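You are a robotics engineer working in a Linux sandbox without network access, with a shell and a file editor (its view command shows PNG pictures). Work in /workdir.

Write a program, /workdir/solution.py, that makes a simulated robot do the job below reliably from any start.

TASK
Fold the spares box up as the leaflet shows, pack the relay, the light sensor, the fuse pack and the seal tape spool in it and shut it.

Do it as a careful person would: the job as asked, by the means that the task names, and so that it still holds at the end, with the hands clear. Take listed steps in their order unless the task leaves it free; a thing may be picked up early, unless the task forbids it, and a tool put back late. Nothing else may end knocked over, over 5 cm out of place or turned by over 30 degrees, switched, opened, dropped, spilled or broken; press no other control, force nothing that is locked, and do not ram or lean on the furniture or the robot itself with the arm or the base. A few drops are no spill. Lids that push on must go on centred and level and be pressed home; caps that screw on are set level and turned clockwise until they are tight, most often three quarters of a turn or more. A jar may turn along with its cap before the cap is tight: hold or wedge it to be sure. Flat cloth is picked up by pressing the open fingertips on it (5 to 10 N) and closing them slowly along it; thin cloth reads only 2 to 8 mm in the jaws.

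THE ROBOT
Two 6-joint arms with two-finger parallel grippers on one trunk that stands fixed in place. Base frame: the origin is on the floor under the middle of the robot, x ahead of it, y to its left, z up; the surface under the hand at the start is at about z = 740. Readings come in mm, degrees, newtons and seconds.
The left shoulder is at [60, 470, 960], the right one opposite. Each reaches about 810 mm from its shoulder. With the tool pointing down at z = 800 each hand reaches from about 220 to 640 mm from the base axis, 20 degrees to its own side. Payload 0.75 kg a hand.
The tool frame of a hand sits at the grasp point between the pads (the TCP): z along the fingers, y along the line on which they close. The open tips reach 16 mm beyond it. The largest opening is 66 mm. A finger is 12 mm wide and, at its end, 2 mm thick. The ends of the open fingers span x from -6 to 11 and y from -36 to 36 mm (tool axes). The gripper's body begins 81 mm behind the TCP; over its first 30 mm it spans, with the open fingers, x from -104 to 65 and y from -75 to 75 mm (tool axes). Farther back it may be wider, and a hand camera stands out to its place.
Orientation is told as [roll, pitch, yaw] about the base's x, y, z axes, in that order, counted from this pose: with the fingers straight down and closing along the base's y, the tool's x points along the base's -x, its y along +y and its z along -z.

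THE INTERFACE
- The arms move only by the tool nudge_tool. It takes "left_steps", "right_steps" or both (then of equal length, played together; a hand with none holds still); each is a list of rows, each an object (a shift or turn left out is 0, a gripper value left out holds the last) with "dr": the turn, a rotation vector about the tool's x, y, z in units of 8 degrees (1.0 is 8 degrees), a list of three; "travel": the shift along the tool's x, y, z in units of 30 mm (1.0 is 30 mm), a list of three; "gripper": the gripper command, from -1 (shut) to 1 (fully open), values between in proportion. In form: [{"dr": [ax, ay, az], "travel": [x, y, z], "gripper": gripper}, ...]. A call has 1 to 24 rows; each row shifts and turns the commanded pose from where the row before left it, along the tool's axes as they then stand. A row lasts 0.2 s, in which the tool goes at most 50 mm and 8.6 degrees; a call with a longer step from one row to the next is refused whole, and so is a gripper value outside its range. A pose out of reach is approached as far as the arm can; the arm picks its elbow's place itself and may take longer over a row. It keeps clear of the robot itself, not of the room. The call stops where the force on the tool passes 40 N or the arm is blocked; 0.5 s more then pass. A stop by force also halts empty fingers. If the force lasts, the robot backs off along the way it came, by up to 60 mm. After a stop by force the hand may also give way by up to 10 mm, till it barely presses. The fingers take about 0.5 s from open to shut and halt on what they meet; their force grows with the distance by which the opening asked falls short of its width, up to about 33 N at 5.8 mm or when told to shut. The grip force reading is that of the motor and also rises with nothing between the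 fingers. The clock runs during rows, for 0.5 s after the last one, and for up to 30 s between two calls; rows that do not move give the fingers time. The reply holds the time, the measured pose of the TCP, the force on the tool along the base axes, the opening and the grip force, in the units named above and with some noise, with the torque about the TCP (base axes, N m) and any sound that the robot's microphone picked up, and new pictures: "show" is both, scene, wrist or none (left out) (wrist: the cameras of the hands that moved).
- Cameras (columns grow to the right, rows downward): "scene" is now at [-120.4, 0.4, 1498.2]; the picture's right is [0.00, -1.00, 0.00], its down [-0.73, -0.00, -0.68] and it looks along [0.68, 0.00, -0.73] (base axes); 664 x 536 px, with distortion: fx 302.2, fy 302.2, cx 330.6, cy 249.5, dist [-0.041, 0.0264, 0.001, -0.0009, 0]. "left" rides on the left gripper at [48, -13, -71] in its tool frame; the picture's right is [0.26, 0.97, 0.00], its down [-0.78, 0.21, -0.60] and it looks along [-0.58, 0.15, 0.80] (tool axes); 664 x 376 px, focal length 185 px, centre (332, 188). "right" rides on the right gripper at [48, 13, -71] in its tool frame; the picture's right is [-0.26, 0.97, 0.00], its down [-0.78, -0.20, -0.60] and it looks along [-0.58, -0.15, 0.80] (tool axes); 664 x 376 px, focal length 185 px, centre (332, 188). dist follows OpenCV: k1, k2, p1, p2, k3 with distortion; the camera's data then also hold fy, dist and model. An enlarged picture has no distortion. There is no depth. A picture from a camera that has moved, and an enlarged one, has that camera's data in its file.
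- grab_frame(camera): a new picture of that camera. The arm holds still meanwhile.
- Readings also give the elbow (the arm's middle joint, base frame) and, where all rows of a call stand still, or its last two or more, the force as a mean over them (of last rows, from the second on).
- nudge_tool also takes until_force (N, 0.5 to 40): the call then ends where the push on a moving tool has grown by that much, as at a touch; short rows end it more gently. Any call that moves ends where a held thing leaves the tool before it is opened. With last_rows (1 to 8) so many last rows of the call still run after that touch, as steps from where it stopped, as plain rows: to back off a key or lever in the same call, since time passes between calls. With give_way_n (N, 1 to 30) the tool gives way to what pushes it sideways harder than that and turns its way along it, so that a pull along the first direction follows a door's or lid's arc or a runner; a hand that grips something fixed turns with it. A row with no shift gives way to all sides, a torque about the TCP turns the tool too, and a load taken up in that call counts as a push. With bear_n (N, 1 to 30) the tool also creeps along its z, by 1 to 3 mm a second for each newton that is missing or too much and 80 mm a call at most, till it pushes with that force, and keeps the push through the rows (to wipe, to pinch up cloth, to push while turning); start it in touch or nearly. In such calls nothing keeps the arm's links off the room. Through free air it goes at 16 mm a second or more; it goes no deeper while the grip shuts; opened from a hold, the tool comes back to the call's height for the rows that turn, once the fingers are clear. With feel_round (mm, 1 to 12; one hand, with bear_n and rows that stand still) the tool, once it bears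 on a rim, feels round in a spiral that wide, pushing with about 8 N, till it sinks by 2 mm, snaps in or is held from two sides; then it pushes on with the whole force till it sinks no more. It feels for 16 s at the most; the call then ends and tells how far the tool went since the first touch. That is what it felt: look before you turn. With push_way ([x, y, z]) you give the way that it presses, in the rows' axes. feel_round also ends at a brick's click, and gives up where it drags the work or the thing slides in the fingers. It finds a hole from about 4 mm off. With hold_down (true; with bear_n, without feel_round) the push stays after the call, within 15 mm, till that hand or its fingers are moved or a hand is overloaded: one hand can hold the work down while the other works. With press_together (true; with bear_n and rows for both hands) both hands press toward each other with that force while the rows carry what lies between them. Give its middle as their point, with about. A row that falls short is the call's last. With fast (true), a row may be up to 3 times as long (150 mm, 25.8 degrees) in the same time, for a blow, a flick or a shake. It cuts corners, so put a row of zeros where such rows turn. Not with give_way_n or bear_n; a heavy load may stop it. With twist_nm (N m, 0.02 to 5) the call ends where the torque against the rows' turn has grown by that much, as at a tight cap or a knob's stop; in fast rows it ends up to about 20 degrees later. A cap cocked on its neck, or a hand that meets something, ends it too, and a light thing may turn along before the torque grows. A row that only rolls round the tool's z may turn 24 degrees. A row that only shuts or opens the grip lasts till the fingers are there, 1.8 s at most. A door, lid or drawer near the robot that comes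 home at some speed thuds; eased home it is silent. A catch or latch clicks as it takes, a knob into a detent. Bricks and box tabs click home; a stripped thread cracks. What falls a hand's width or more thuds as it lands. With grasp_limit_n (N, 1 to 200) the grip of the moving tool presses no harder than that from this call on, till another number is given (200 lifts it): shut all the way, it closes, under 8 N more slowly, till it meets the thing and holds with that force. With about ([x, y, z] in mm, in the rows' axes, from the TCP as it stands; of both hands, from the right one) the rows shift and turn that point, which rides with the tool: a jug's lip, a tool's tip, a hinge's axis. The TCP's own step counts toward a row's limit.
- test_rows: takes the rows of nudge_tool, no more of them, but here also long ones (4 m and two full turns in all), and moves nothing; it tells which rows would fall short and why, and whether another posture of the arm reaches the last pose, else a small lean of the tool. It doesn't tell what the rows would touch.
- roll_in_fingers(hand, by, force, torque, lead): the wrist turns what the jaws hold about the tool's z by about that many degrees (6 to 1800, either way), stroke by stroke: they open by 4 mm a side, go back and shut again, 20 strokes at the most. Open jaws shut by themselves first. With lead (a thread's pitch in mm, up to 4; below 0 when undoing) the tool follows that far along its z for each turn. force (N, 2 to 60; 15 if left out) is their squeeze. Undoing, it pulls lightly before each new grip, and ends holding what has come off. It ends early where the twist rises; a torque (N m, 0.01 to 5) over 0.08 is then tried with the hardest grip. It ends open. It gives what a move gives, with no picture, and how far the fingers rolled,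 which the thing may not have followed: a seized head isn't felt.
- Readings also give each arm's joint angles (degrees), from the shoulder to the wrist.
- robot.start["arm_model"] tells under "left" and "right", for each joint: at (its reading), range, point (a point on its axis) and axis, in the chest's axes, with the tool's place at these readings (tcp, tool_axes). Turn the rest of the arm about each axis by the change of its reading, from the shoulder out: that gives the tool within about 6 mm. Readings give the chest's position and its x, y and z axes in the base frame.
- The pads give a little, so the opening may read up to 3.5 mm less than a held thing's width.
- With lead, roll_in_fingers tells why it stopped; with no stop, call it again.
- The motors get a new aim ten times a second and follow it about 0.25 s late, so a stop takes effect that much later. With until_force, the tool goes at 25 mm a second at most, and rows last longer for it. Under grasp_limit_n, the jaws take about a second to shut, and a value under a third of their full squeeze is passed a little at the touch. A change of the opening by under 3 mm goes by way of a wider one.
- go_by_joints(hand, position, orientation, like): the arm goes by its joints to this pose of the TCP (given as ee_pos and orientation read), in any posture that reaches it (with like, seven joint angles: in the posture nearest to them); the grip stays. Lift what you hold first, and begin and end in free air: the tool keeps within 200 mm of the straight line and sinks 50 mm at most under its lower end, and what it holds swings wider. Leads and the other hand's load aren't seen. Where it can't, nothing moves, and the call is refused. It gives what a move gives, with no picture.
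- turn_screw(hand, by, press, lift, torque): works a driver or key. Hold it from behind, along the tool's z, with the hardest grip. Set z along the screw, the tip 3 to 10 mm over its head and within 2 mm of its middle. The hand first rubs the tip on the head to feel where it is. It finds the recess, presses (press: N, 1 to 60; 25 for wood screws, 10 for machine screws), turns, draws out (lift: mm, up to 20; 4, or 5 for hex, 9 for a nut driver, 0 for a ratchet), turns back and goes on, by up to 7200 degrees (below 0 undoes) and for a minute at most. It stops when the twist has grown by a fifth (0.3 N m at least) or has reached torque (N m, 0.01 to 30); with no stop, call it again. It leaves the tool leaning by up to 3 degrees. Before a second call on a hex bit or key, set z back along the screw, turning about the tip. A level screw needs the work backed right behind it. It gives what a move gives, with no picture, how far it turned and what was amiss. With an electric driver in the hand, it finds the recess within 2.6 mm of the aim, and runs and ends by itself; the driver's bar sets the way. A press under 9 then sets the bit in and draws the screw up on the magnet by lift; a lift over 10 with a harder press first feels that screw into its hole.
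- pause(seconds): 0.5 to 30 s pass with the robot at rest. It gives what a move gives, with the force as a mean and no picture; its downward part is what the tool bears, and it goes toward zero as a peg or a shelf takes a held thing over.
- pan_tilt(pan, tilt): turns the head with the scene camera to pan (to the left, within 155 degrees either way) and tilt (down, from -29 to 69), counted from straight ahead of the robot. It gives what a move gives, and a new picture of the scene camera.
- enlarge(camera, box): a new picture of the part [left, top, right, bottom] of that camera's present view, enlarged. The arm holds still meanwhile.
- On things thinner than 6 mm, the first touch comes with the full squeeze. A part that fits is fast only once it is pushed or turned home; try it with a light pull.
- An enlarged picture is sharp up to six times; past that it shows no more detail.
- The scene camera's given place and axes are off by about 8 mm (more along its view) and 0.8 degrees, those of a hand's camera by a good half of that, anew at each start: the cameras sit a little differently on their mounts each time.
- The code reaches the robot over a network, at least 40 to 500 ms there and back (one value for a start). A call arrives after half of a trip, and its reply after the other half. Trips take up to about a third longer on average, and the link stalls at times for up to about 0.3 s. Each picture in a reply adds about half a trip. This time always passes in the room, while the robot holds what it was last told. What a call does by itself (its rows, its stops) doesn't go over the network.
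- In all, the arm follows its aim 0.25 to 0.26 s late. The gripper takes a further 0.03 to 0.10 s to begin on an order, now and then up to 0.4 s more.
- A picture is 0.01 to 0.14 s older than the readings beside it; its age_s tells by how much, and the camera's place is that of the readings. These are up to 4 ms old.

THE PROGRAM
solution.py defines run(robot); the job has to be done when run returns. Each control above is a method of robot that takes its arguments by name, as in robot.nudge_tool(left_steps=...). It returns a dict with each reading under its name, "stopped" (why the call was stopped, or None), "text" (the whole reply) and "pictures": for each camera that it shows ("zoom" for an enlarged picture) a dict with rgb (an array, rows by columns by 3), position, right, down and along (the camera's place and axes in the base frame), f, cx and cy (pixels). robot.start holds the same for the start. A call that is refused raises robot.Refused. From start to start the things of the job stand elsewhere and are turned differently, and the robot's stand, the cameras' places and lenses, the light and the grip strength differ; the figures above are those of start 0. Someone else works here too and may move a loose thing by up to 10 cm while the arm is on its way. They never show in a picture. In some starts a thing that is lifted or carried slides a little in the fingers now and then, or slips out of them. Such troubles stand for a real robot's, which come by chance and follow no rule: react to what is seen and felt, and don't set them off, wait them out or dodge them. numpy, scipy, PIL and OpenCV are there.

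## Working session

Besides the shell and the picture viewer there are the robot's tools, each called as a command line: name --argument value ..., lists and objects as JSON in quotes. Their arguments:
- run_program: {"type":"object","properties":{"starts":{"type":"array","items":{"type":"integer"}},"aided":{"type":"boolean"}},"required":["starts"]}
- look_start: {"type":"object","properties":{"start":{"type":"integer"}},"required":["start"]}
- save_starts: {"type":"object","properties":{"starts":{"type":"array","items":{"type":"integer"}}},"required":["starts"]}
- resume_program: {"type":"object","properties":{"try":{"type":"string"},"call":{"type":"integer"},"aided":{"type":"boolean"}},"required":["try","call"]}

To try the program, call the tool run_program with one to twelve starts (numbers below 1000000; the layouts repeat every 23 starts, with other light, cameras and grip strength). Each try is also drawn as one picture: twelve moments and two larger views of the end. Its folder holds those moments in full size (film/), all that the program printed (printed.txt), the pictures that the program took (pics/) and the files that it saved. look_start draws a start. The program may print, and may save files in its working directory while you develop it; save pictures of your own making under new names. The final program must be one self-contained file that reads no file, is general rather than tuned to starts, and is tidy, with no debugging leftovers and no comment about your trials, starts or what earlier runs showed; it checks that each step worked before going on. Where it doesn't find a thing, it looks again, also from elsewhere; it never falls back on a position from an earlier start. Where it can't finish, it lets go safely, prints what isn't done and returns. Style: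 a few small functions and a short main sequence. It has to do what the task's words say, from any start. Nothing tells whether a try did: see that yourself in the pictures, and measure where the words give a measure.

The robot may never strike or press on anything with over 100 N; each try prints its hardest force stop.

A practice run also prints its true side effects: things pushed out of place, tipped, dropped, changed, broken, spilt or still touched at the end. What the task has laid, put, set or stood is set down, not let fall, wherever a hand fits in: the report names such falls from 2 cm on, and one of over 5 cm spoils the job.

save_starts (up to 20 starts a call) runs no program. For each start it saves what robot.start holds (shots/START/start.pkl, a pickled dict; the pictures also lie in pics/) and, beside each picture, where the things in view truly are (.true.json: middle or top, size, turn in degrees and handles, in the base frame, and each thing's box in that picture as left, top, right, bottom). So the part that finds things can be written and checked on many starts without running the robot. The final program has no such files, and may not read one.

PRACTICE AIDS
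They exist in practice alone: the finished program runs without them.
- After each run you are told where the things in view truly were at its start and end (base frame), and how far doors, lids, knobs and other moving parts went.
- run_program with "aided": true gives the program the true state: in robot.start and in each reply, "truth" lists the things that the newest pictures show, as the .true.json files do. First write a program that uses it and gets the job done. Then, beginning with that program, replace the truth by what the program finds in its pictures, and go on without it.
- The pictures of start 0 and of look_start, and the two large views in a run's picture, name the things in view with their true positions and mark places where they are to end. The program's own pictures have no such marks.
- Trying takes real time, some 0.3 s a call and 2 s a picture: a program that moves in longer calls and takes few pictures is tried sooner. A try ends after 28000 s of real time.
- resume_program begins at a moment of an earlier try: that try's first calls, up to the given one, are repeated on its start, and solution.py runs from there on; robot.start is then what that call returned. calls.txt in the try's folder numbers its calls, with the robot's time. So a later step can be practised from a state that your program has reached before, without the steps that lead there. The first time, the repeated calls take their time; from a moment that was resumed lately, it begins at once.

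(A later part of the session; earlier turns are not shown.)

```bash
cd /workdir && wc -l src/*.py && cat mk.sh rs.sh && cat src/c.py
```

```text
  392 src/a.py
  328 src/b.py
  937 src/c.py
  125 src/dev.py
 1782 total
#!/bin/bash
# mk.sh [plain | run call 'python steps'] ; env STOP
cd /workdir; cat src/a.py src/b.py src/c.py > solution.py
[ "$1" == plain ] && sed -i "/^ *#D /d" solution.py && exit
python3 - "$@" <<'P'
import sys,glob,pickle,base64,os,re
s=open('solution.py').read()
s=re.sub(r'^( *)#D (.*)$',r'\1\2',s,flags=re.M)+open('src/dev.py').read()
if os.environ.get('STOP'): s+=f"STOP={os.environ['STOP']!r}\n"
if os.environ.get("INJECT"): s+="INJECT=1\n"
if os.environ.get("TRIES"): s+=f"TRIES={os.environ['TRIES']}\n"
if len(sys.argv)>1:
    f=open(glob.glob(f'runs/{sys.argv[1]}*/states.pkl')[0],'rb')
    while True:
        S=pickle.load(f)
        if S['n']==int(sys.argv[2]): break
    s+=f"RESUME=pickle.loads(base64.b64decode({base64.b64encode(pickle.dumps(S))!r}))\ndef steps(job):\n    "+sys.argv[3].replace('\\n','\n    ')+'\n'
open('solution.py','w').write(s)
P
#!/bin/bash
# rs.sh RUN CALL  < steps
./mk.sh $1 $2 "$(python3 -c "import sys;print(sys.stdin.read().strip().replace(chr(10),chr(92)+'n'))")"
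class Job(Hands):
    """The hands, together with what the cameras have shown."""

    def __init__(self, robot):
        super().__init__(robot)
        self.wide = View(robot.start["pictures"]["scene"])
        self.camera = self.box = self.table_edge = self.table_side = None
        self.station = None   # x and y at which the box is worked on, and how far it may lie from there

    @property
    def front(self):
        """The arm on the side of the front wall."""
        return self.arms[int(self.box.place[2] > 0)]

    @property
    def back(self):
        return self.other(self.front)

    def inward(self, arm):
        """The sign of v in which an arm reaches across the box."""
        return 1 if arm is self.front else -1

    def clearance(self, pose):
        """How far a hand keeps from the robot's base, the cabinet left of the table and the leaflet."""
        x, y, z = (pose.tip + Arm.HULL @ pose.axes.T).T
        foot, middle = max(615, self.table_edge + 385), self.table_side - 460
        leaflet = np.maximum(foot + (z - TABLE) / 5 - x, abs(y - middle) - 215)
        return np.min([np.maximum(x - 195, z - 830), self.table_side + 35 - y, leaflet])

    def room(self, arm, *poses):
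        """Degrees left in the joints along a path, or half millimetres round the hand; 10 is ample."""
        return min(arm.plan(poses)[0], min(map(self.clearance, poses)) / 2, 10)

    def turn_head(self, pan):
        """Begin afresh from another standpoint of the scene camera."""
        self.call("pan_tilt", pan=pan, tilt=47)
        self.wide, self.camera, self.box = View(self.reply["pictures"]["scene"]), None, None

    def scene(self, points):
        """An enlarged view of the scene camera that takes in some points."""
        pixels = self.wide.pixels(np.array(points, float))
        size = np.tile(self.wide.card.shape[::-1], 2)
        box = np.clip(np.r_[pixels.min(0), pixels.max(0)], 0, size - 1)
        return View(self.robot.enlarge(camera="scene", box=[int(b) for b in box])["pictures"]["zoom"], self.camera)

    def overview(self):
        return self.scene([(x, y, TABLE) for x in (170, 780) for y in (-520, 520)])

    def close_up(self):
        ends = [matrix @ PANELS[name][1].mean(0) + shift for name, (matrix, shift) in self.box.panels().items()]
        return self.scene([end + vec(x, y, 0) for end in ends for x in (-85, 85) for y in (-85, 85)])

    def wrist(self, arm):
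        """A view of a hand's camera, with the joint readings and the camera's place on the tool."""
        self.call("pause", seconds=.5)
        view, q = View(self.robot.grab_frame(camera=arm.name)["pictures"][arm.name]), arm.read(self.reply)
        tip, axes = arm.chain(q)[2:]
        mount = axes.T @ (view.position - tip), axes.T @ view.axes
        view.position, view.axes = arm.camera(q, mount)
        return view, q, mount

    def search(self):
        """Find the box anywhere on the table."""
        view = self.overview()
        guesses = ([Box((430, 0, way + d)) for way in (-90, 90) for d in (-30, 0, 30)] if self.box is None else
                   [Box(self.box.place + (0, y, 0), self.box.angles) for y in (-90, 0, 90)])
        self.box = max((view.fit_place(box, 40) for box in guesses), key=view.match)
        return view

    def look(self, *folds):
        """Measure the box and some of its folds; returns how far it lies from where it was thought."""
        before = self.box
        for _ in range(3):
            view, guess = self.close_up(), self.box
            self.box = view.fit_box(guess, [[names] if isinstance(names, str) else names for names in folds])
            if view.agreement(self.box) < .85:
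                self.search()
            elif self.box.distance(guess) < 30:
                return self.box.distance(before)
        raise Trouble("the box is not where it can be made out")

    def approach(self, arm, path, height=70):
        """Hover over the first pose of path(), and follow the box if it has moved meanwhile."""
        for _ in range(3):
            self.hover(arm, *path(), height=height)
            if self.look() < 10:
                return
        raise Trouble("the box does not lie still")


def attempt(job, what, act, done, tries=5, placed=True):
    """Do a step, with the box at its station, till a look shows that it is done."""
    for _ in range(tries):
        if placed and job.station:
            slide(job)
        try:
            act()
            job.park()
        except Trouble as why:
            print(f"{what}: {why}")
            job.recover()
        try:
            if done():
                return
            print(f"{what}: not yet")
        except Trouble as why:
            print(f"{what}: {why}")
    raise Unfinished(what)


# ---------------------------------------------------------------- calibration

# Bearing, tilt and roll of the hand, and how far it stands back from and above the blank's middle.
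SURVEY = ((50, 10, 0, 90, 190), (10, 25, 0, 90, 150), (95, 25, 0, 100, 130), (60, 25, -90, 20, 140),
          (100, 40, -60, 90, 110), (50, 25, 70, 60, 150), (20, 35, 110, 60, 110), (50, 40, 150, 110, 110),
          (60, 30, 0, 130, 90))


def survey_poses(job, arm):
    """The poses of SURVEY that an arm can take with ease, drawn towards its shoulder where need be."""
    for towards, tilt, roll, back, height in SURVEY:
        axes = leaning(tilt, -arm.side * towards) @ turn(UP, -arm.side * roll)
        sight = axes @ vec(-.15, arm.side * .1, 1)
        tip = job.box.point(0, 50, height) - turn(UP, bearing(sight)) @ U * back
        for share in np.arange(0, .5, .03):
            pose = Pose(tip + (arm.shoulder - tip) * (share, share, 0), axes, ZERO, 66)
            room, q = arm.plan([pose])
            if room > 8 and 30 < q[2] < 160 and q[4] > 0 and job.clearance(pose) > 10:
                yield pose
                break


def survey(job, arm):
    """Views of the flat blank from many postures of one arm."""
    for pose in survey_poses(job, arm):
        try:
            job.travel(arm, pose)
        except Refusal:
            arm.restart(job.reply)
        else:
            yield (arm, *job.wrist(arm))
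    job.park()


def fit_arms(job, shots):
    """Fit the arms' errors (15 values each) and the blank's shift and turn to the views of the blank."""
    seen = []
    for arm, view, q, mount in shots:
        view.position, view.axes = arm.camera(q, mount)
        view.aim(job.box)
        fit = view.fit_blank(job.box)
        if fit:
            seen.append((arm, q, mount, fit[0], np.linalg.cholesky(np.linalg.inv(.3 * (fit[1] + np.eye(6)))).T))
    if min(sum(shot[0] is arm for shot in seen) for arm in job.arms) < 4:
        raise Trouble("the hands' cameras do not make out the blank")
    spread = np.tile(vec(1, 1, 1, 3, 2, 3, 4, 4, 4, .4, .4, .4, 2, 2, 2), 2)

    def with_blank(x, position, axes):
        turned, origin = turn(UP, x[32]), job.box.origin
        return origin + vec(x[30], x[31], 0) + turned @ (position - origin), turned @ axes

    def misses(x):
        found = [x[:30] / spread]
        for arm, q, mount, camera, weights in seen:
            position, axes = with_blank(x, *camera)
            model_position, model_axes = arm.camera(q, mount, x[:15] if arm.side > 0 else x[15:30])
            found.append(weights @ np.r_[axes.T @ (model_position - position),
                                         np.radians(turn_vector(axes.T @ model_axes)) * 300])
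        return np.concatenate(found)

    x = least_squares(misses, np.zeros(33), loss="soft_l1").x
    job.arms[0].errors, job.arms[1].errors = x[:15], x[15:30]
    job.camera = with_blank(x, *job.camera)
    job.box = Box(job.box.place + x[30:])


def calibrate(job):
    """Use the flat blank as a target to bring the scene camera and both arms into one frame."""
    calibrated, pans = False, cycle((8, -8))

    def act():
        nonlocal calibrated
        job.park()
        if job.box is not None:
            job.turn_head(next(pans))
        job.table_edge, job.table_side = job.search().table_edges()
        job.look()
        fit = job.close_up().fit_blank(job.box)
        if fit is None:
            raise Trouble("the scene camera does not make out the blank")
        job.camera = fit[0]
        shots = [shot for arm in job.arms for shot in survey(job, arm)]
        if job.look() > 3:
            raise Trouble("the blank has been moved")
        for _ in range(2):
            fit_arms(job, shots)
        job.table_edge, job.table_side = job.overview().table_edges()
        calibrated = True

    attempt(job, "finding the blank", act, lambda: calibrated)


# ---------------------------------------------------------------- holding and sliding the box

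def holding_pose(job, arm, u, v, tilt, swing, w=3, force=0):
    return job.box.pose((u, v, w), slant(tilt, (90 + swing) * job.inward(arm)), push=DOWN * force)


def holding_swing(job, arm, spot):
    """The room left in the joints by the best swing of a holding hand, and that swing."""
    def room(swing):
        pose = holding_pose(job, arm, *spot, swing)
        return min(arm.plan([raised(pose, 70), pose])[0], 8)

    swing = max((0, -20, 20, -40, 40), key=room)
    return room(swing), swing


def hold(job, arm, *spot, force=26):
    """Press the box down on the table with the shut fingertips at u, v and some tilt."""
    pose = partial(holding_pose, job, arm, *spot, holding_swing(job, arm, spot)[1])
    job.approach(arm, lambda: [pose()])
    job.go(arm, pose(w=12), step=20)
    job.go(arm, pose(w=4), pose(force=.6 * force), step=5)
    job.press(arm, force)
    if job.look() > 12:
        raise Trouble("the box has moved under the hand")


def side_grip(job, arm, sign, v, tilt, box=None, w=26, gap=0, force=0):
    """The pose in which the jaws straddle a standing side."""
    z = slant(tilt, 90 * job.inward(arm))
    return (box or job.box).pose((86.6 * sign, v, w), z, push=DOWN * force, gap=gap, edge=5)


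def rim_grip(job, tilt=50, box=None, w=31, gap=0, force=0, back=0, tip=0):
    """The pose in which the jaws straddle the front wall from the robot's side, clear of the lid's way.

    With tip, the box is tipped forwards on the foot of that wall.
    """
    z, foot, tipped = slant(tilt, 180), V * -73, turn(U, tip)
    point = foot + tipped @ (vec(48, -68.2, w) - z * back - foot)
    return (box or job.box).pose(point, tipped @ z, tipped @ DOWN, DOWN * force, gap, edge=5)


def take_wall(job, arm, grip, gap=44):
    """Lower the open jaws over a wall and shut them on it."""
    job.approach(arm, lambda: [grip(gap=gap)], height=60)
    job.go(arm, grip(gap=gap))
    if job.grip(arm, 0) < .5:
        raise Trouble("the jaws have missed the wall")


def wall_grips(job):
    """The ways to take hold of a standing wall: arm, grip and its height."""
    if job.box.angles["inner wall"] > 80:
        return [(job.front, partial(rim_grip, job, tilt), 31) for tilt in (35, 42, 50)]
    signs = [sign for end, sign in ENDS if job.box.angles[end + " side"] > 70]
    if not signs:
        raise Trouble("no wall stands")
    return [(arm, partial(side_grip, job, arm, sign, -25 * job.inward(arm), tilt), 26)
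            for tilt, arm, sign in product((25, 38), job.arms, signs)]


def slide(job):
    """Take the box by a standing wall and slide it to its station, square to the robot."""
    x, y, leeway = job.station

    def goal():
        return Box((x, y, 90 * np.sign(job.box.place[2])), job.box.angles)

    def room(choice):
        arm, grip, _ = choice
        return min(arm.plan([raised(grip(), 60), grip(), grip(box=goal())])[0], 10)

    def act():
        arm, grip, w = max(wall_grips(job), key=room)
        take_wall(job, arm, grip)
        #D if RESUME: note(job, 'held', arm, True)
        job.go(arm, grip(w=w + 3), grip(box=goal(), w=w + 3), grip(box=goal(), w=w - 1))
        job.box = goal()
        #D if RESUME: note(job, 'there', arm, True)
        job.grip(arm, 44)
        #D if RESUME: note(job, 'open', arm, True)
        job.lift(arm, 70)
        #D if RESUME: note(job, 'up', arm, True)

    def done():
        job.look()
        return job.box.distance(goal()) < 1.3 * leeway

    if job.box.distance(goal()) > leeway:
        attempt(job, "sliding the box", act, done, placed=False)


# ---------------------------------------------------------------- creasing flat panels

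ENDS = ("near", 1), ("far", -1)

# A panel, the arm that folds it, a point on its hinge, the way to its edge and its width; the way
# the fingers lean along the hinge, by how much, and outwards; the angle to which it is overbent,
# and for how many seconds; and u, v and tilt of the other hand's hold.
Crease = namedtuple("Crease", "panel arm hinge out width along lean splay top wait spot")


def edge_pose(job, fold, angle, lift=0, squeeze=0, away=0, w=0, inset=0, deep=0):
    """The pose in which the inner face of the outer finger meets a panel's edge at some angle."""
    axes, tipped = np.stack([fold.out, fold.along, UP], 1), turn(V, -angle)
    point = (vec(away, 0, 1.5 + w) + tipped @ vec(fold.width - inset, 0, -1.5)
             + deep * vec(-np.sin(np.radians(fold.splay)), 0, -1))
    return job.box.pose(fold.hinge + axes @ point, axes @ turn(V, fold.splay) @ slant(fold.lean, 90), -fold.along,
                        axes @ tipped @ vec(-squeeze, 0, lift), 66, fold.out)


def feel_table(job, fold):
    """Touch the table beside a panel's edge; returns the crease at the height that was felt."""
    arm, edge = fold.arm, partial(edge_pose, job, fold)
    job.go(arm, edge(0, away=6, w=10), step=20)
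    job.go(arm, edge(0, away=5, w=2), edge(0, -2, away=5), step=3)
    return fold._replace(hinge=fold.hinge + UP * np.clip(job.tip(arm)[2] - arm.goal.tip[2], -2, 4))


def pry(job, fold):
    """Dig a fingertip in under a flat panel's cut edge and lift it, so that it stays off the table."""
< truncated lines 353-604 >
...ob.box.spot(place)[1] * way > -140:
        return [pick, raised(pick, 68), over(v, 76), over(v, 10)]
    return [pick, raised(pick, 32), over(-135 * way, 40), over(-125 * way, 76), over(v, 76), over(v, 10)]


def choose_grasp(job, spare, place):
    """The room that the handiest grasp leaves, its arm, and its tilt, bearing and skew."""
    def room(grasp):
        path = carrying_path(job, arm, spare, place, *grasp)
        return job.room(arm, raised(path[0], 70), *path)

    def merit(grasp):
        tilt, towards, skew = grasp
        turning = max(0, abs(wrap(towards + 90 * arm.side)) - 90)
        return room(grasp) - abs(skew) / 2 - abs(tilt - 20) / 10 - turning / 30

    arm = job.arms[int(place[1] < job.box.place[1])]
    bearings = np.arange(0, 120, 30) * -arm.side if spare.width == 50 else (place[2], place[2] + 180)
    best = max(product((20, 10, 25, 0), bearings, (0, -8, 8, -16, 16)), key=merit)
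    return room(best), arm, *best


def way_clear(job, spare, place, room):
    """The shift that brings a spare away from the tray's walls, or to where a hand has room for it."""
    spot, half = job.box.spot(place), vec(86.6, 68.2, 0)
    outside = spot - np.clip(spot, -half, half)
    if not outside.any():
        return job.box.axes @ (np.clip(spot, np.minimum(45 - half, 0), np.maximum(half - 45, 0)) - spot)
    if norm(outside) < 60 or choose_grasp(job, spare, place)[0] >= room:
        return job.box.axes @ outside * max(0, 60 / norm(outside) - 1)
    way = vec(450, 300 * np.sign(place[1]), 0) - vec(*place[:2], 0)
    return way * 70 / norm(way)


def drag(job, place, way):
    """Press the shut fingertips on a spare and draw it along."""
    def path(tilt):
        axes = leaning(tilt, bearing(-way))
        top = Pose(vec(*place[:2], TABLE + 20) - axes @ U * 8, axes, DOWN * 6)
        end = top._replace(tip=top.tip + way, push=top.push + way * 2 / norm(way))
        return [raised(top, 70), raised(top, 12), top, end, raised(end, 70)]

    arm, tilt = max(product(job.arms, (15, 25, 5, 35, 45)), key=lambda pair: job.room(pair[0], *path(pair[1])))
    job.travel(arm, *path(tilt))
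    job.go(arm, *path(tilt)[1:], step=8)
    job.park()


def alike(spare, a, b):
    """Whether two sightings of a spare agree."""
    return norm(a[:2] - b[:2]) < 12 and (spare.width == 50 or abs(wrap(2 * (a[2] - b[2]))) < 40)


def hover_over(job, spare, place):
    """Bring a hand over a spare and look again till two sightings agree; returns the arm and its path()."""
    seen = []
    for _ in range(4):
        _, arm, tilt, towards, skew = choose_grasp(job, spare, place)
        path = partial(carrying_path, job, arm, spare, place, tilt, towards, skew)
        job.hover(arm, path()[0]._replace(gap=66), *path(), height=70)
        if any(alike(spare, place, other) for other in seen):
            return arm, path
        seen.append(place)
        place = job.wrist(arm)[0].find(spare, near=place)
        if place is None:
            job.park()
            place = locate(job, spare)
        elif alike(spare, place, seen[-1]):
            askew = 0 if spare.width == 50 else wrap(2 * (place[2] - towards)) / 2
            path = partial(carrying_path, job, arm, spare, place, tilt, towards + askew, skew)
            if arm.plan(path())[0] > 0:
                return arm, path
    raise Trouble("no grasp of it is found")


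def take(job, spare, place):
    """Grip a spare; returns the arm and its path() into the box."""
    gap = min(66, spare.width + 18) if norm(job.box.spot(place)) < 110 else 66
    arm, path = hover_over(job, spare, place)
    pick = path()[0]._replace(gap=gap)
    job.go(arm, raised(pick, 60), pick)
    if job.grip(arm, 0) < 15:
        raise Trouble("the jaws have missed it")
    return arm, path


def misplacement(job, spare):
    """How far a spare lies from its place, and how far it juts out of the room that wings and flap leave."""
    place = job.scene([job.box.point(u, v) for u in (-150, 120) for v in (-130, 130)]).find(spare)
    if place is None:
        return np.inf, np.inf
    middle = job.box.spot(place)
    u, v, _ = (middle + spare.shape @ turn(UP, place[2]).T @ job.box.axes).T
    return norm(middle[:2] - slot(job, spare)), np.max([abs(u) - 75, -48 - v, v - 72])


def pack(job, spare):
    """Pick up a spare and set it down in its place in the box; each try widens the allowances."""
    tries, laid = 0, False

    def act():
        nonlocal laid
        place, laid = locate(job, spare), False
        way = way_clear(job, spare, place, room=3 * tries)
        if norm(way) > 20:
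            drag(job, place, way)
            place = locate(job, spare)
        arm, path = take(job, spare, place)
        arm.loaded = True
        *over, down = path()
        job.go(arm, *over[1:], step=15)
        job.go(arm, *(path()[-2:] if job.look() > 8 else [down]), step=8, rest=2)
        job.grip(arm, min(66, job.gap(arm) + 8))
        arm.loaded, laid = False, True
        job.lift(arm, 80)

    def done():
        nonlocal tries
        tries += 1
        job.look()
        distance, jut = misplacement(job, spare)
        return (laid or tries > 2) and max(distance - 18, jut) < 3 * (tries - 1)

    attempt(job, "packing the " + spare.name, act, done)


def pack_spares(job):
    job.station = *job.station[:2], 25
    for spare in SPARES:
        pack(job, spare)


def check_spares(job):
    """Pack anew any spare that has got into the lid's way."""
    slide(job)
    for spare in SPARES:
        if misplacement(job, spare)[1] > 3:
            pack(job, spare)


# ---------------------------------------------------------------- the lid

# A fold and the panel that is pinched to turn it; the sign of u; u and v of the pinch on the flat blank, how
# far the fingers are turned from the blank's length, and how far back they are clear of the card; the angle
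# to which the fold is turned, and the least that it has to keep in the end.
Bend = namedtuple("Bend", "panel held sign spot skew clear top least")
BENDS = (Bend("back wall", "lid", 1, (15, 235), 20, 76, 95, 25),
         Bend("near wing", "near wing", 1, (108, 217), 20, 45, 135, 65),
         Bend("near wing", "near wing", 1, (117, 222), 36, 45, 165, 90),
         Bend("far wing", "far wing", -1, (112, 217), 20, 45, 135, 65),
         Bend("far wing", "far wing", -1, (117, 222), 36, 45, 165, 90),
         Bend("flap", "flap", 1, (-25, 270), 14, 45, 135, 62))
LEANING_LID = {"back wall": 33., "lid": 0.}   # lets one hand turn the wings and the flap all the way


def take_rim(job):
    take_wall(job, job.front, partial(rim_grip, job))
    job.go(job.front, rim_grip(job, force=10))


def leave_rim(job):
    job.go(job.front, rim_grip(job))
    job.grip(job.front, 22)
    loose, clear = (rim_grip(job, w=40, gap=22, back=back) for back in (10, 50))
    job.go(job.front, loose, clear, clear._replace(tip=clear.tip + job.box.axes @ vec(0, -70, 10)), step=10)


def look_at_lid(job, *folds):
    """Measure the lid, wherever it has sprung back to, and some of its folds; returns its slope."""
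    view = job.scene([job.box.point(u, v, w) for u in (-170, 150) for v in (-170, 300) for w in (0, 160)])
    job.box = view.fit_lid(job.box)
    job.look(*folds)
    return job.box.angles["back wall"] + job.box.angles["lid"]


def pinch_pose(job, bend, angle, gap=0, back=0):
    """The pose in which the jaws straddle a panel at some angle; they are turned to suit the leaning lid."""
    def held(angles):
        matrix, shift = Box(job.box.place, {**job.box.angles, **angles, bend.panel: angle}).panels()[bend.held]
        return matrix * (bend.sign, 1, 1), shift

    (matrix, shift), (leant, _), along = held({}), held(LEANING_LID), turn(DOWN, bend.skew) @ -V
    axes = tool_axes(leant @ along, leant @ U)
    return Pose(matrix @ (vec(*bend.spot, 1.5) - along * back) + shift - axes @ U * 5, axes, ZERO, gap)


def turn_panel(job, bend):
    """Pinch a panel of the lid and turn its fold; the box is tipped for this if the lid lies too low."""
    arm, pinch = job.back, partial(pinch_pose, job, bend)
    too_low = max(0, 19 - look_at_lid(job))
    job.box.angles["back wall"] += too_low
    start, rest = job.box.angles[bend.panel], .57 * bend.top
    outside, astride = pinch(start, 66, bend.clear), pinch(start, 66)
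    job.box.angles.update(LEANING_LID)
    job.travel(arm, outside, astride, *map(pinch, np.linspace(start, bend.top, 11)))
    job.go(job.front, rim_grip(job, force=3, tip=.58 * too_low))
    job.go(arm, astride)
    job.go(job.front, rim_grip(job, force=10))
    job.go(arm, pinch(start, 30), pinch(start, 7), rest=2)
    #D where(job, bend)
    if job.grip(arm, 0) < .5:
        raise Trouble("the jaws have missed it")
    job.go(arm, *map(pinch, np.linspace(start, bend.top, 11)))
    job.call("pause", seconds=10)
    #D snap(job, 'top%.1f' % job.gap(arm), arm)
    job.box.angles[bend.panel] = rest
    job.go(arm, *map(pinch, np.linspace(bend.top, rest, 5)))
    job.grip(arm, 24)
    job.go(arm, pinch(rest, 24, back=80))


def bend_panel(job, bend):
    """Make a fold of the lid while the other hand keeps the box in place."""
    def act():
        take_rim(job)
        turn_panel(job, bend)
        leave_rim(job)

    def done():
        look_at_lid(job, bend.panel)
        return job.box.angles[bend.panel] > bend.least

    attempt(job, "folding the " + bend.panel, act, done)


def on_lid(point, wall, lid=0):
    """Where a point of the flat lid gets to when the back wall and the lid are turned up."""
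    hinge, height = vec(0, 71.6, 1.5), V * 48
    return hinge + turn(U, wall) @ (height + turn(U, lid) @ (point - hinge - height))


def lid_push(job, wall, lid, radius=100, force=0):
    """The pose of the finger behind the lid when the back wall and the lid are turned up."""
    return job.box.pose(on_lid(vec(0, 119.6 + radius, -1.5), wall, lid), slant(40, -90),
                        push=turn(U, wall + lid) @ UP * force)


def raise_lid(job):
    """Push the lid up and over the top while the other hand keeps the box in place."""
    arm, push = job.back, partial(lid_push, job)
    take_rim(job)
    job.hover(arm, push(7, 0, 195), push(20, 0, 118), push(90, 0), push(90, 90))
    job.go(arm, push(7, 0, 195), push(7, 0, 118), push(20, 0, 118))
    job.go(arm, push(40, 0, 120, 1), push(60, 0, 118, 1), push(80, 0, 110, 1), push(90, 0, force=2))
    job.go(arm, push(90, 15, force=3), push(90, 27, force=2), push(90, 37, force=2), step=8)
    job.box.angles.update({"back wall": 90., "lid": 37.})
    #D note(job, 'over', arm, True)
    leave_rim(job)


def tuck_wings(job):
    """Push the lid on till its wings are in between the sides."""
    arm, push = job.back, partial(lid_push, job)
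    job.go(arm, push(90, 47, force=2), push(90, 57, force=2), step=5, rest=2)
    job.box.angles["lid"] = 57.
    #D note(job, 'wings', arm, True)
    if job.tip(arm)[2] > push(90, 50).tip[2]:
        raise Trouble("a wing does not go in")


def tuck_flap(job):
    """With one finger against the front wall, push the flap in over it with the other as the lid sinks."""
    arm, front, push = job.back, job.front, partial(lid_push, job)

    def tuck(v, w):
        return job.box.pose((0, v, w), slant(62, 90), U, gap=42, finger=DOWN, edge=5)

    job.travel(front, tuck(-150, 90), tuck(-115, 45), tuck(-69, 45), tuck(-69, 25))
    job.look("lid")
    job.move({arm: [push(90, 70, force=2)], front: [tuck(-115, 45)]}, step=8)
    #D note(job, 'ready', arm, True)
    job.go(front, tuck(-85, 45), tuck(-69, 45), step=5)
    #D note(job, 'in', front, True)
    job.move({arm: [push(88, 81, force=4)], front: [tuck(-69, 25)]}, step=4, rest=2)
    #D note(job, 'down', arm, True); note(job, 'F', front)
    if job.tip(arm)[2] > push(90, 75).tip[2]:
        raise Trouble("the lid does not go down")
    job.move({arm: [push(88, 85, force=4)], front: [tuck(-100, 27)]}, step=5)
    #D note(job, 'out', arm, True)
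    job.go(arm, push(90, 90, force=4), push(90, 90, force=8), step=5, rest=10)
    #D note(job, 'shut', arm, True)
    job.go(front, tuck(-140, 100), step=20)
    job.lift(arm, 90)


def stays_shut(job):
    """Whether the lid is down and its flap in, once the card has had time to spring back."""
    job.call("pause", seconds=12)
    return look_at_lid(job, "flap") > 170 and job.box.angles["flap"] > 55


def press_shut(job):
    """Press the lid's front edge and the top of the front wall down flat."""
    def top(w, force=0):
        return job.box.pose((0, -65, w), DOWN, -V, DOWN * force, edge=5)

    job.approach(job.front, lambda: [top(62), top(52)], height=40)
    job.go(job.front, top(62), top(54, 2), top(52, 18), step=6, rest=10)
    #D note(job, 'home', job.front, True)
    job.lift(job.front)


def shut(job):
    """Swing the lid over, tuck its wings and flap in and press it home."""
    def act():
        raise_lid(job)
        tuck_wings(job)
        tuck_flap(job)

    attempt(job, "shutting the lid", act, partial(stays_shut, job))
    attempt(job, "pressing the lid home", partial(press_shut, job), partial(stays_shut, job), placed=False)


# ---------------------------------------------------------------- the job

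def folding_y(job):
    """A y for the box at which its front strip, and if possible its lid, are clear of the spares."""
    view, way = job.overview(), job.front.side
    places = [view.find(spare) for spare in SPARES]
    ys = [place[1] * way for place in places if place is not None and abs(place[0] - 405) < 150]
    least, most = [y + 322 for y in ys if y < 0], [y - 232 for y in ys if y > 0]
    return way * np.clip(min([max([15] + least)] + most), -20, 50)


def fold_tray(job):
    """Stand up the sides, turn in the four ears and lock the front wall over the front two."""
    y = folding_y(job)
    ways = zip(*(side_creases(job, *end) for end in ENDS))
    near_first = handiest(job, (fold for pair in ways for fold in pair)).panel == "near side"
    first, second = ENDS if near_first else ENDS[::-1]
    fold_side(job, *first)
    job.station = 405 if near_first else max(430, job.table_edge + 155), y, 15
    fold_side(job, *second)
    job.station = 405, y, 15
    for way in 1, -1:
        for end, sign in ENDS:
            fold_ear(job, end, sign, way)
    start_front(job)
    roll_front(job)


def fold_lid(job):
    """Stand up the back wall with the lid, then fold in the lid's wings and its flap."""
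    side = job.front.side
    job.station = 405, -55 if side > 0 else min(55, job.table_side - 390), 30
    for bend in BENDS:
        bend_panel(job, bend)
    job.station = 425, 10 if side > 0 else min(-10, job.table_side - 400), 30


def run(robot):
    job = Job(robot)
    try:
        calibrate(job)
        fold_tray(job)
        pack_spares(job)
        fold_lid(job)
        check_spares(job)
        shut(job)
        print("The box is folded, packed and shut.")
    except (Unfinished, Trouble) as why:
        print(f"Not done: {why}, and the steps after it.")
```

```bash
cd /workdir && cat src/dev.py; cat ed.py; cat lastp.py; ls runs | tail -20
```

```text
# ---- dev hooks
import pickle, builtins, base64, time, traceback
np.set_printoptions(precision=1, suppress=True, linewidth=200)
class Counting:
    def __init__(s, robot, n): s.r=robot; s.n=n; s.start=robot.start; s.Refused=robot.Refused; s.truth=robot.start.get('truth'); s.t=0
    def __getattr__(s, k):
        def f(**a):
            s.n+=1; r=getattr(s.r,k)(**a); s.truth=r.get('truth',s.truth); s.t=r.get('t',s.t)
            if k in('enlarge','grab_frame'): s.pic=next(iter(r['pictures'].values())); s.picn=s.n
            for l in r['text'].split('\n'):
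                if l.startswith('heard'): (LOG.append if 'click' in l else print)(f' {l}')
            return r
        return f
def truth(job):
    T={t['name'].replace('spares box ',''):t for t in job.robot.truth or []}; b=T.get('spares box')
    if not b: return None
    near='right' if job.box.place[2]<0 else 'left'; A={}
    for n,t in T.items():
        if 'now' in t:
            n=n.replace('lid wing','wing').replace('lid flap','flap').replace(near,'near').replace('left','far').replace('right','far'); A[n]=t['now']
    return vec(*b['centre'][:2],wrap(b['yaw']+90)),A,b['tilt'],T
def short(n): return ''.join(w[0] for w in n.split()) if ' ' in n else n[:2]
def state(job):
    T=truth(job)
    if not T: return ''
    old=getattr(job,"old",{}); job.old={**old,**{n:a for n,a in T[1].items() if abs(a-old.get(n,0))>1.5}}
    return ' '.join(f'{short(n)}:{a:.0f}' for n,a in sorted(T[1].items()) if abs(a-old.get(n,0))>1.5)+(f' tilt{T[2]}' if T[2] else '')
_look=Job.look
def look(job,*folds):
    b0=job.box; d=_look(job,*folds); T=truth(job); b=job.box; o=''
    pickle.dump(dict(pic={k:v for k,v in job.robot.pic.items() if k!='rgb'},n=job.robot.picn,camera=job.camera,before=(b0.place,b0.angles),after=(b.place,b.angles),folds=folds,truth=T and T[:3],off=getattr(job,'off',0)),open('looks.pkl','ab'))
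    if T and hasattr(job,'off'):
        e=b.place-T[0]-job.off
        if norm(e[:2])>2 or abs(e[2])>1: o+=f' ERR{e}'
        o+=''.join(f' {short(n)}?{b.angles[n]:.0f}/{T[1][n]:.0f}' for f in folds for n in([f] if isinstance(f,str) else f) if n in T[1] and abs(b.angles[n]-T[1][n])>4)
    if d>4: o+=f' moved{d:.0f}'
    if d>35 and hasattr(job,'off'): print('moved',round(d))
    if not T: o+=''.join(f' {short(f)}={b.angles[f]:.0f}' for f in folds if isinstance(f,str))
    LOG.append(o+(' '+state(job) if folds else '')); return d
Job.look=look
LOG=[]
_print=print
def flush():
    o=' '.join(''.join(LOG).split()); LOG.clear()
    if o: open('log.txt','a').write(o+'\n')
    if o and RESUME: _print(o)
def print(*a):
    LOG.append(' ['+' '.join(map(str,a))+']')
    if not RESUME: _print(ROBOT[0].n,*a)
ROBOT=[0]
def note(job,tag,arm=None,box=False):
    o=f' |{tag}'; T=truth(job)
    if box and T: e=T[0]+getattr(job,'off',0)-job.box.place; o+=" B%d,%d,%d"%(*(job.box.axes.T@vec(*e[:2],0))[:2].round(),round(e[2]))
    if arm: o+=" e%d,%d,%d F%d,%d,%d"%(*(job.box.axes.T@(job.tip(arm)-arm.goal.tip)).round(),*(job.box.axes.T@job.reply[arm.name+'_contact_force']).round())
    LOG.append(o+' '+state(job))
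_attempt=attempt
def attempt(job,what,act,done,**k):
    flush(); LOG.append(f'{job.robot.n} {what.replace("the ","")}:')
    if job.box: pickle.dump(dict(n=job.robot.n,what=what,job={k:v for k,v in job.__dict__.items() if k not in('robot','reply','wide','arms','box')},box=(job.box.place,job.box.angles),arms=[{k:tuple(v) if k in('goal','rest') else v for k,v in a.__dict__.items()} for a in job.arms]),open('states.pkl','ab'))
    _attempt(job,what,act,done,**({**k,'tries':TRIES} if TRIES else k))
    if what=='finding the blank':
        T=truth(job); job.off=job.box.place-T[0] if T else 0; LOG.append(f' {job.box.place} off{job.off} edge{job.table_edge},{job.table_side}')
    if STOP and STOP in what: raise Unfinished('dev stop')
def restore(robot,S):
    job=Job.__new__(Job); job.station=(405,15); job.table_side=413; Hands.__init__(job,robot); robot.n=S['n']; job.__dict__.update(S['job']); job.box=Box(*S['box']); job.wide=View.__new__(View); job.wide.__dict__.update(S['job']['wide_']); job.wide.card=np.zeros((536,664))
    for a,d in zip(job.arms,S['arms']): a.__dict__.update({k:Pose(*v) if k in('goal','rest') else v for k,v in d.items()})
    return job
_init=Job.__init__
def init(job,robot): _init(job,robot); job.wide_={k:getattr(job.wide,k) for k in('position','axes','focal','centre')}
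Job.__init__=init
_fit_arms=fit_arms
def fit_arms(job,shots):
    k=[0]; f=View.fit_blank
    def g(v,b): r=f(v,b); k[0]+=r is not None; return r
    View.fit_blank=g
    try: _fit_arms(job,shots)
    finally: View.fit_blank=f; LOG.append(f' {k[0]}/{len(shots)}')
_dts=misplacement
def misplacement(job,sp): d=_dts(job,sp); LOG.append(f' d{d[0]:.0f}j{d[1]:.0f}'); return d
def spoil(job,spare,u,v,w=76):
    place=locate(job,spare); arm,path=take(job,spare,place); path=path(); end=path[-2]._replace(tip=path[-2].tip+job.box.axes@(vec(u,v,0)-vec(*slot(job,spare),0)))
    job.go(arm,*path[1:-2],end,step=15); job.go(arm,raised(end,w-76)); job.grip(arm,min(66,job.gap(arm)+10)); job.lift(arm,40); job.park(); job.look(); print('spoilt',spare.name,job.box.spot(locate(job,spare)))
_drag=drag
def drag(job,place,way): _drag(job,place,way); LOG.append(f' drag{job.box.spot(place)[:2]}by{(way@job.box.axes)[:2]}')
_take=take
def take(job,spare,place): r=_take(job,spare,place); LOG.append(f' take{job.box.spot(r[1]()[0].tip)[:2]}g{job.gap(r[0]):.0f}'); return r
TRIES=0; STOP=None; RESUME=None
_run=run
def run(robot):
    robot=ROBOT[0]=Counting(robot,0); t=time.time()
    try:
        if RESUME: 
            try: steps(restore(robot,RESUME))
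            except (Unfinished,Trouble) as why: print('Not done',why)
        else: _run(robot)
    except Exception: flush(); _print(traceback.format_exc()[-900:])
    flush(); _print(robot.n,'calls',int(robot.t),'s')
INJECT=None
def inject(job,k):
    if INJECT and not hasattr(job,'injected') and int(job.robot.start['left_ee_pos'][0]*10)%2==k: job.injected=1; raise Trouble(f'inject{k}')
_rfh=roll_from_half
def roll_from_half(job):
    if getattr(job,'injected',0)!=1: return _rfh(job)
    job.injected=2; arm, behind, over = job.front, partial(behind_front, job), partial(over_front, job)
    job.hover(arm, behind(-125, 28, 35, 66), over(135, 33, 0), height=60)
    job.go(arm, behind(-125, 28, 35, 66), behind(-75, 36, 35, 66), behind(-74, 38, 15, 50), step=8)
    job.trace(arm, [over(120, 39, 4), over(135, 33, 5)], 8, 10)
def snap(job,tag,*arms):
    job.scene([job.box.point(u, v, w) for u in (-170, 150) for v in (-150, 320) for w in (0, 200)]); LOG.append(f' #{job.robot.n}')
    note(job,tag,arms[0] if arms else None,box=True)
    for a in arms[1:]: note(job,'',a)
def once(job,f,what='x',**k): attempt(job,what,lambda:f(job),lambda:True,**k)
_lal=look_at_lid
def look_at_lid(job,*f):
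    r=_lal(job,*f); LOG.append(f" lid{job.box.angles['back wall']:.0f},{job.box.angles['lid']:.0f}"+''.join(f' ={job.box.angles[n]:.0f}' for n in f)); T=truth(job)
    if T and not f:
        A={**job.box.angles,**getattr(job,"old",{}),**T[1]}; B=Box(T[0]+job.off,A)
        for n in 'far wing','near wing':
            p=vec(82 if n[0]=='n' else -82,225,1.5); (M,s),(N,t)=job.box.panels()['lid'],B.panels()['lid']; LOG.append(' W%d,%d,%d'%tuple((M.T@(N@p+t-M@p-s)).round()))
    LOG.append(' '+state(job)); return r
def where(job,bend):
    job.scene([job.box.point(u, v, w) for u in (-170, 150) for v in (-150, 320) for w in (0, 200)]); T=truth(job)
    if not T: return
    C=[vec(*T[3][n+' lid wing']['centre']) for n in('left','right') if n+' lid wing' in T[3]]; L=T[3].get('lid')
    if L: M=job.box.panels()['lid'][0]; p=M.T@(job.tip(job.back)+job.back.goal.axes@U*5-vec(*L['centre'])-vec(*job.off[:2],0))+V*186.2; LOG.append(' P%.0f,%.0f,%.0f'%tuple(p))
def sub(f,*pairs):
    f='/workdir/src/'+f+'.py'; s=open(f).read()
    for a,b in zip(pairs[::2],pairs[1::2]):
        assert a in s,a
        s=s.replace(a,b)
    open(f,'w').write(s)
def block(f,start,end,new):
    f='/workdir/src/'+f+'.py'; s=open(f).read(); a=s.index(start); b=s.index(end,a) if end else len(s)
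    open(f,'w').write(s[:a]+new+s[b:])
from lk import *
F=sorted(glob.glob(f'runs/{sys.argv[1]}*/pics/*_zoom.png'),key=lambda f:int(f.split('/')[-1].split('_')[0]))
ims=[]
for i in eval(sys.argv[2]):
    im=np.array(Image.open(F[i]).convert('RGB')); cv2.putText(im,F[i].split('/')[-1][:3],(5,25),0,.9,(255,0,0),2); ims.append(im)
sheet(ims,int(sys.argv[3]),int(sys.argv[4]))
103_start20
104_start20
105_start20
106_start20
107_start20
108_start20
109_start20
110_start20
111_start20
112_start20
113_start20
114_start20
115_start20
116_start20
117_start20
118_start1009
118_start18
118_start2021
118_start3
118_start6
```

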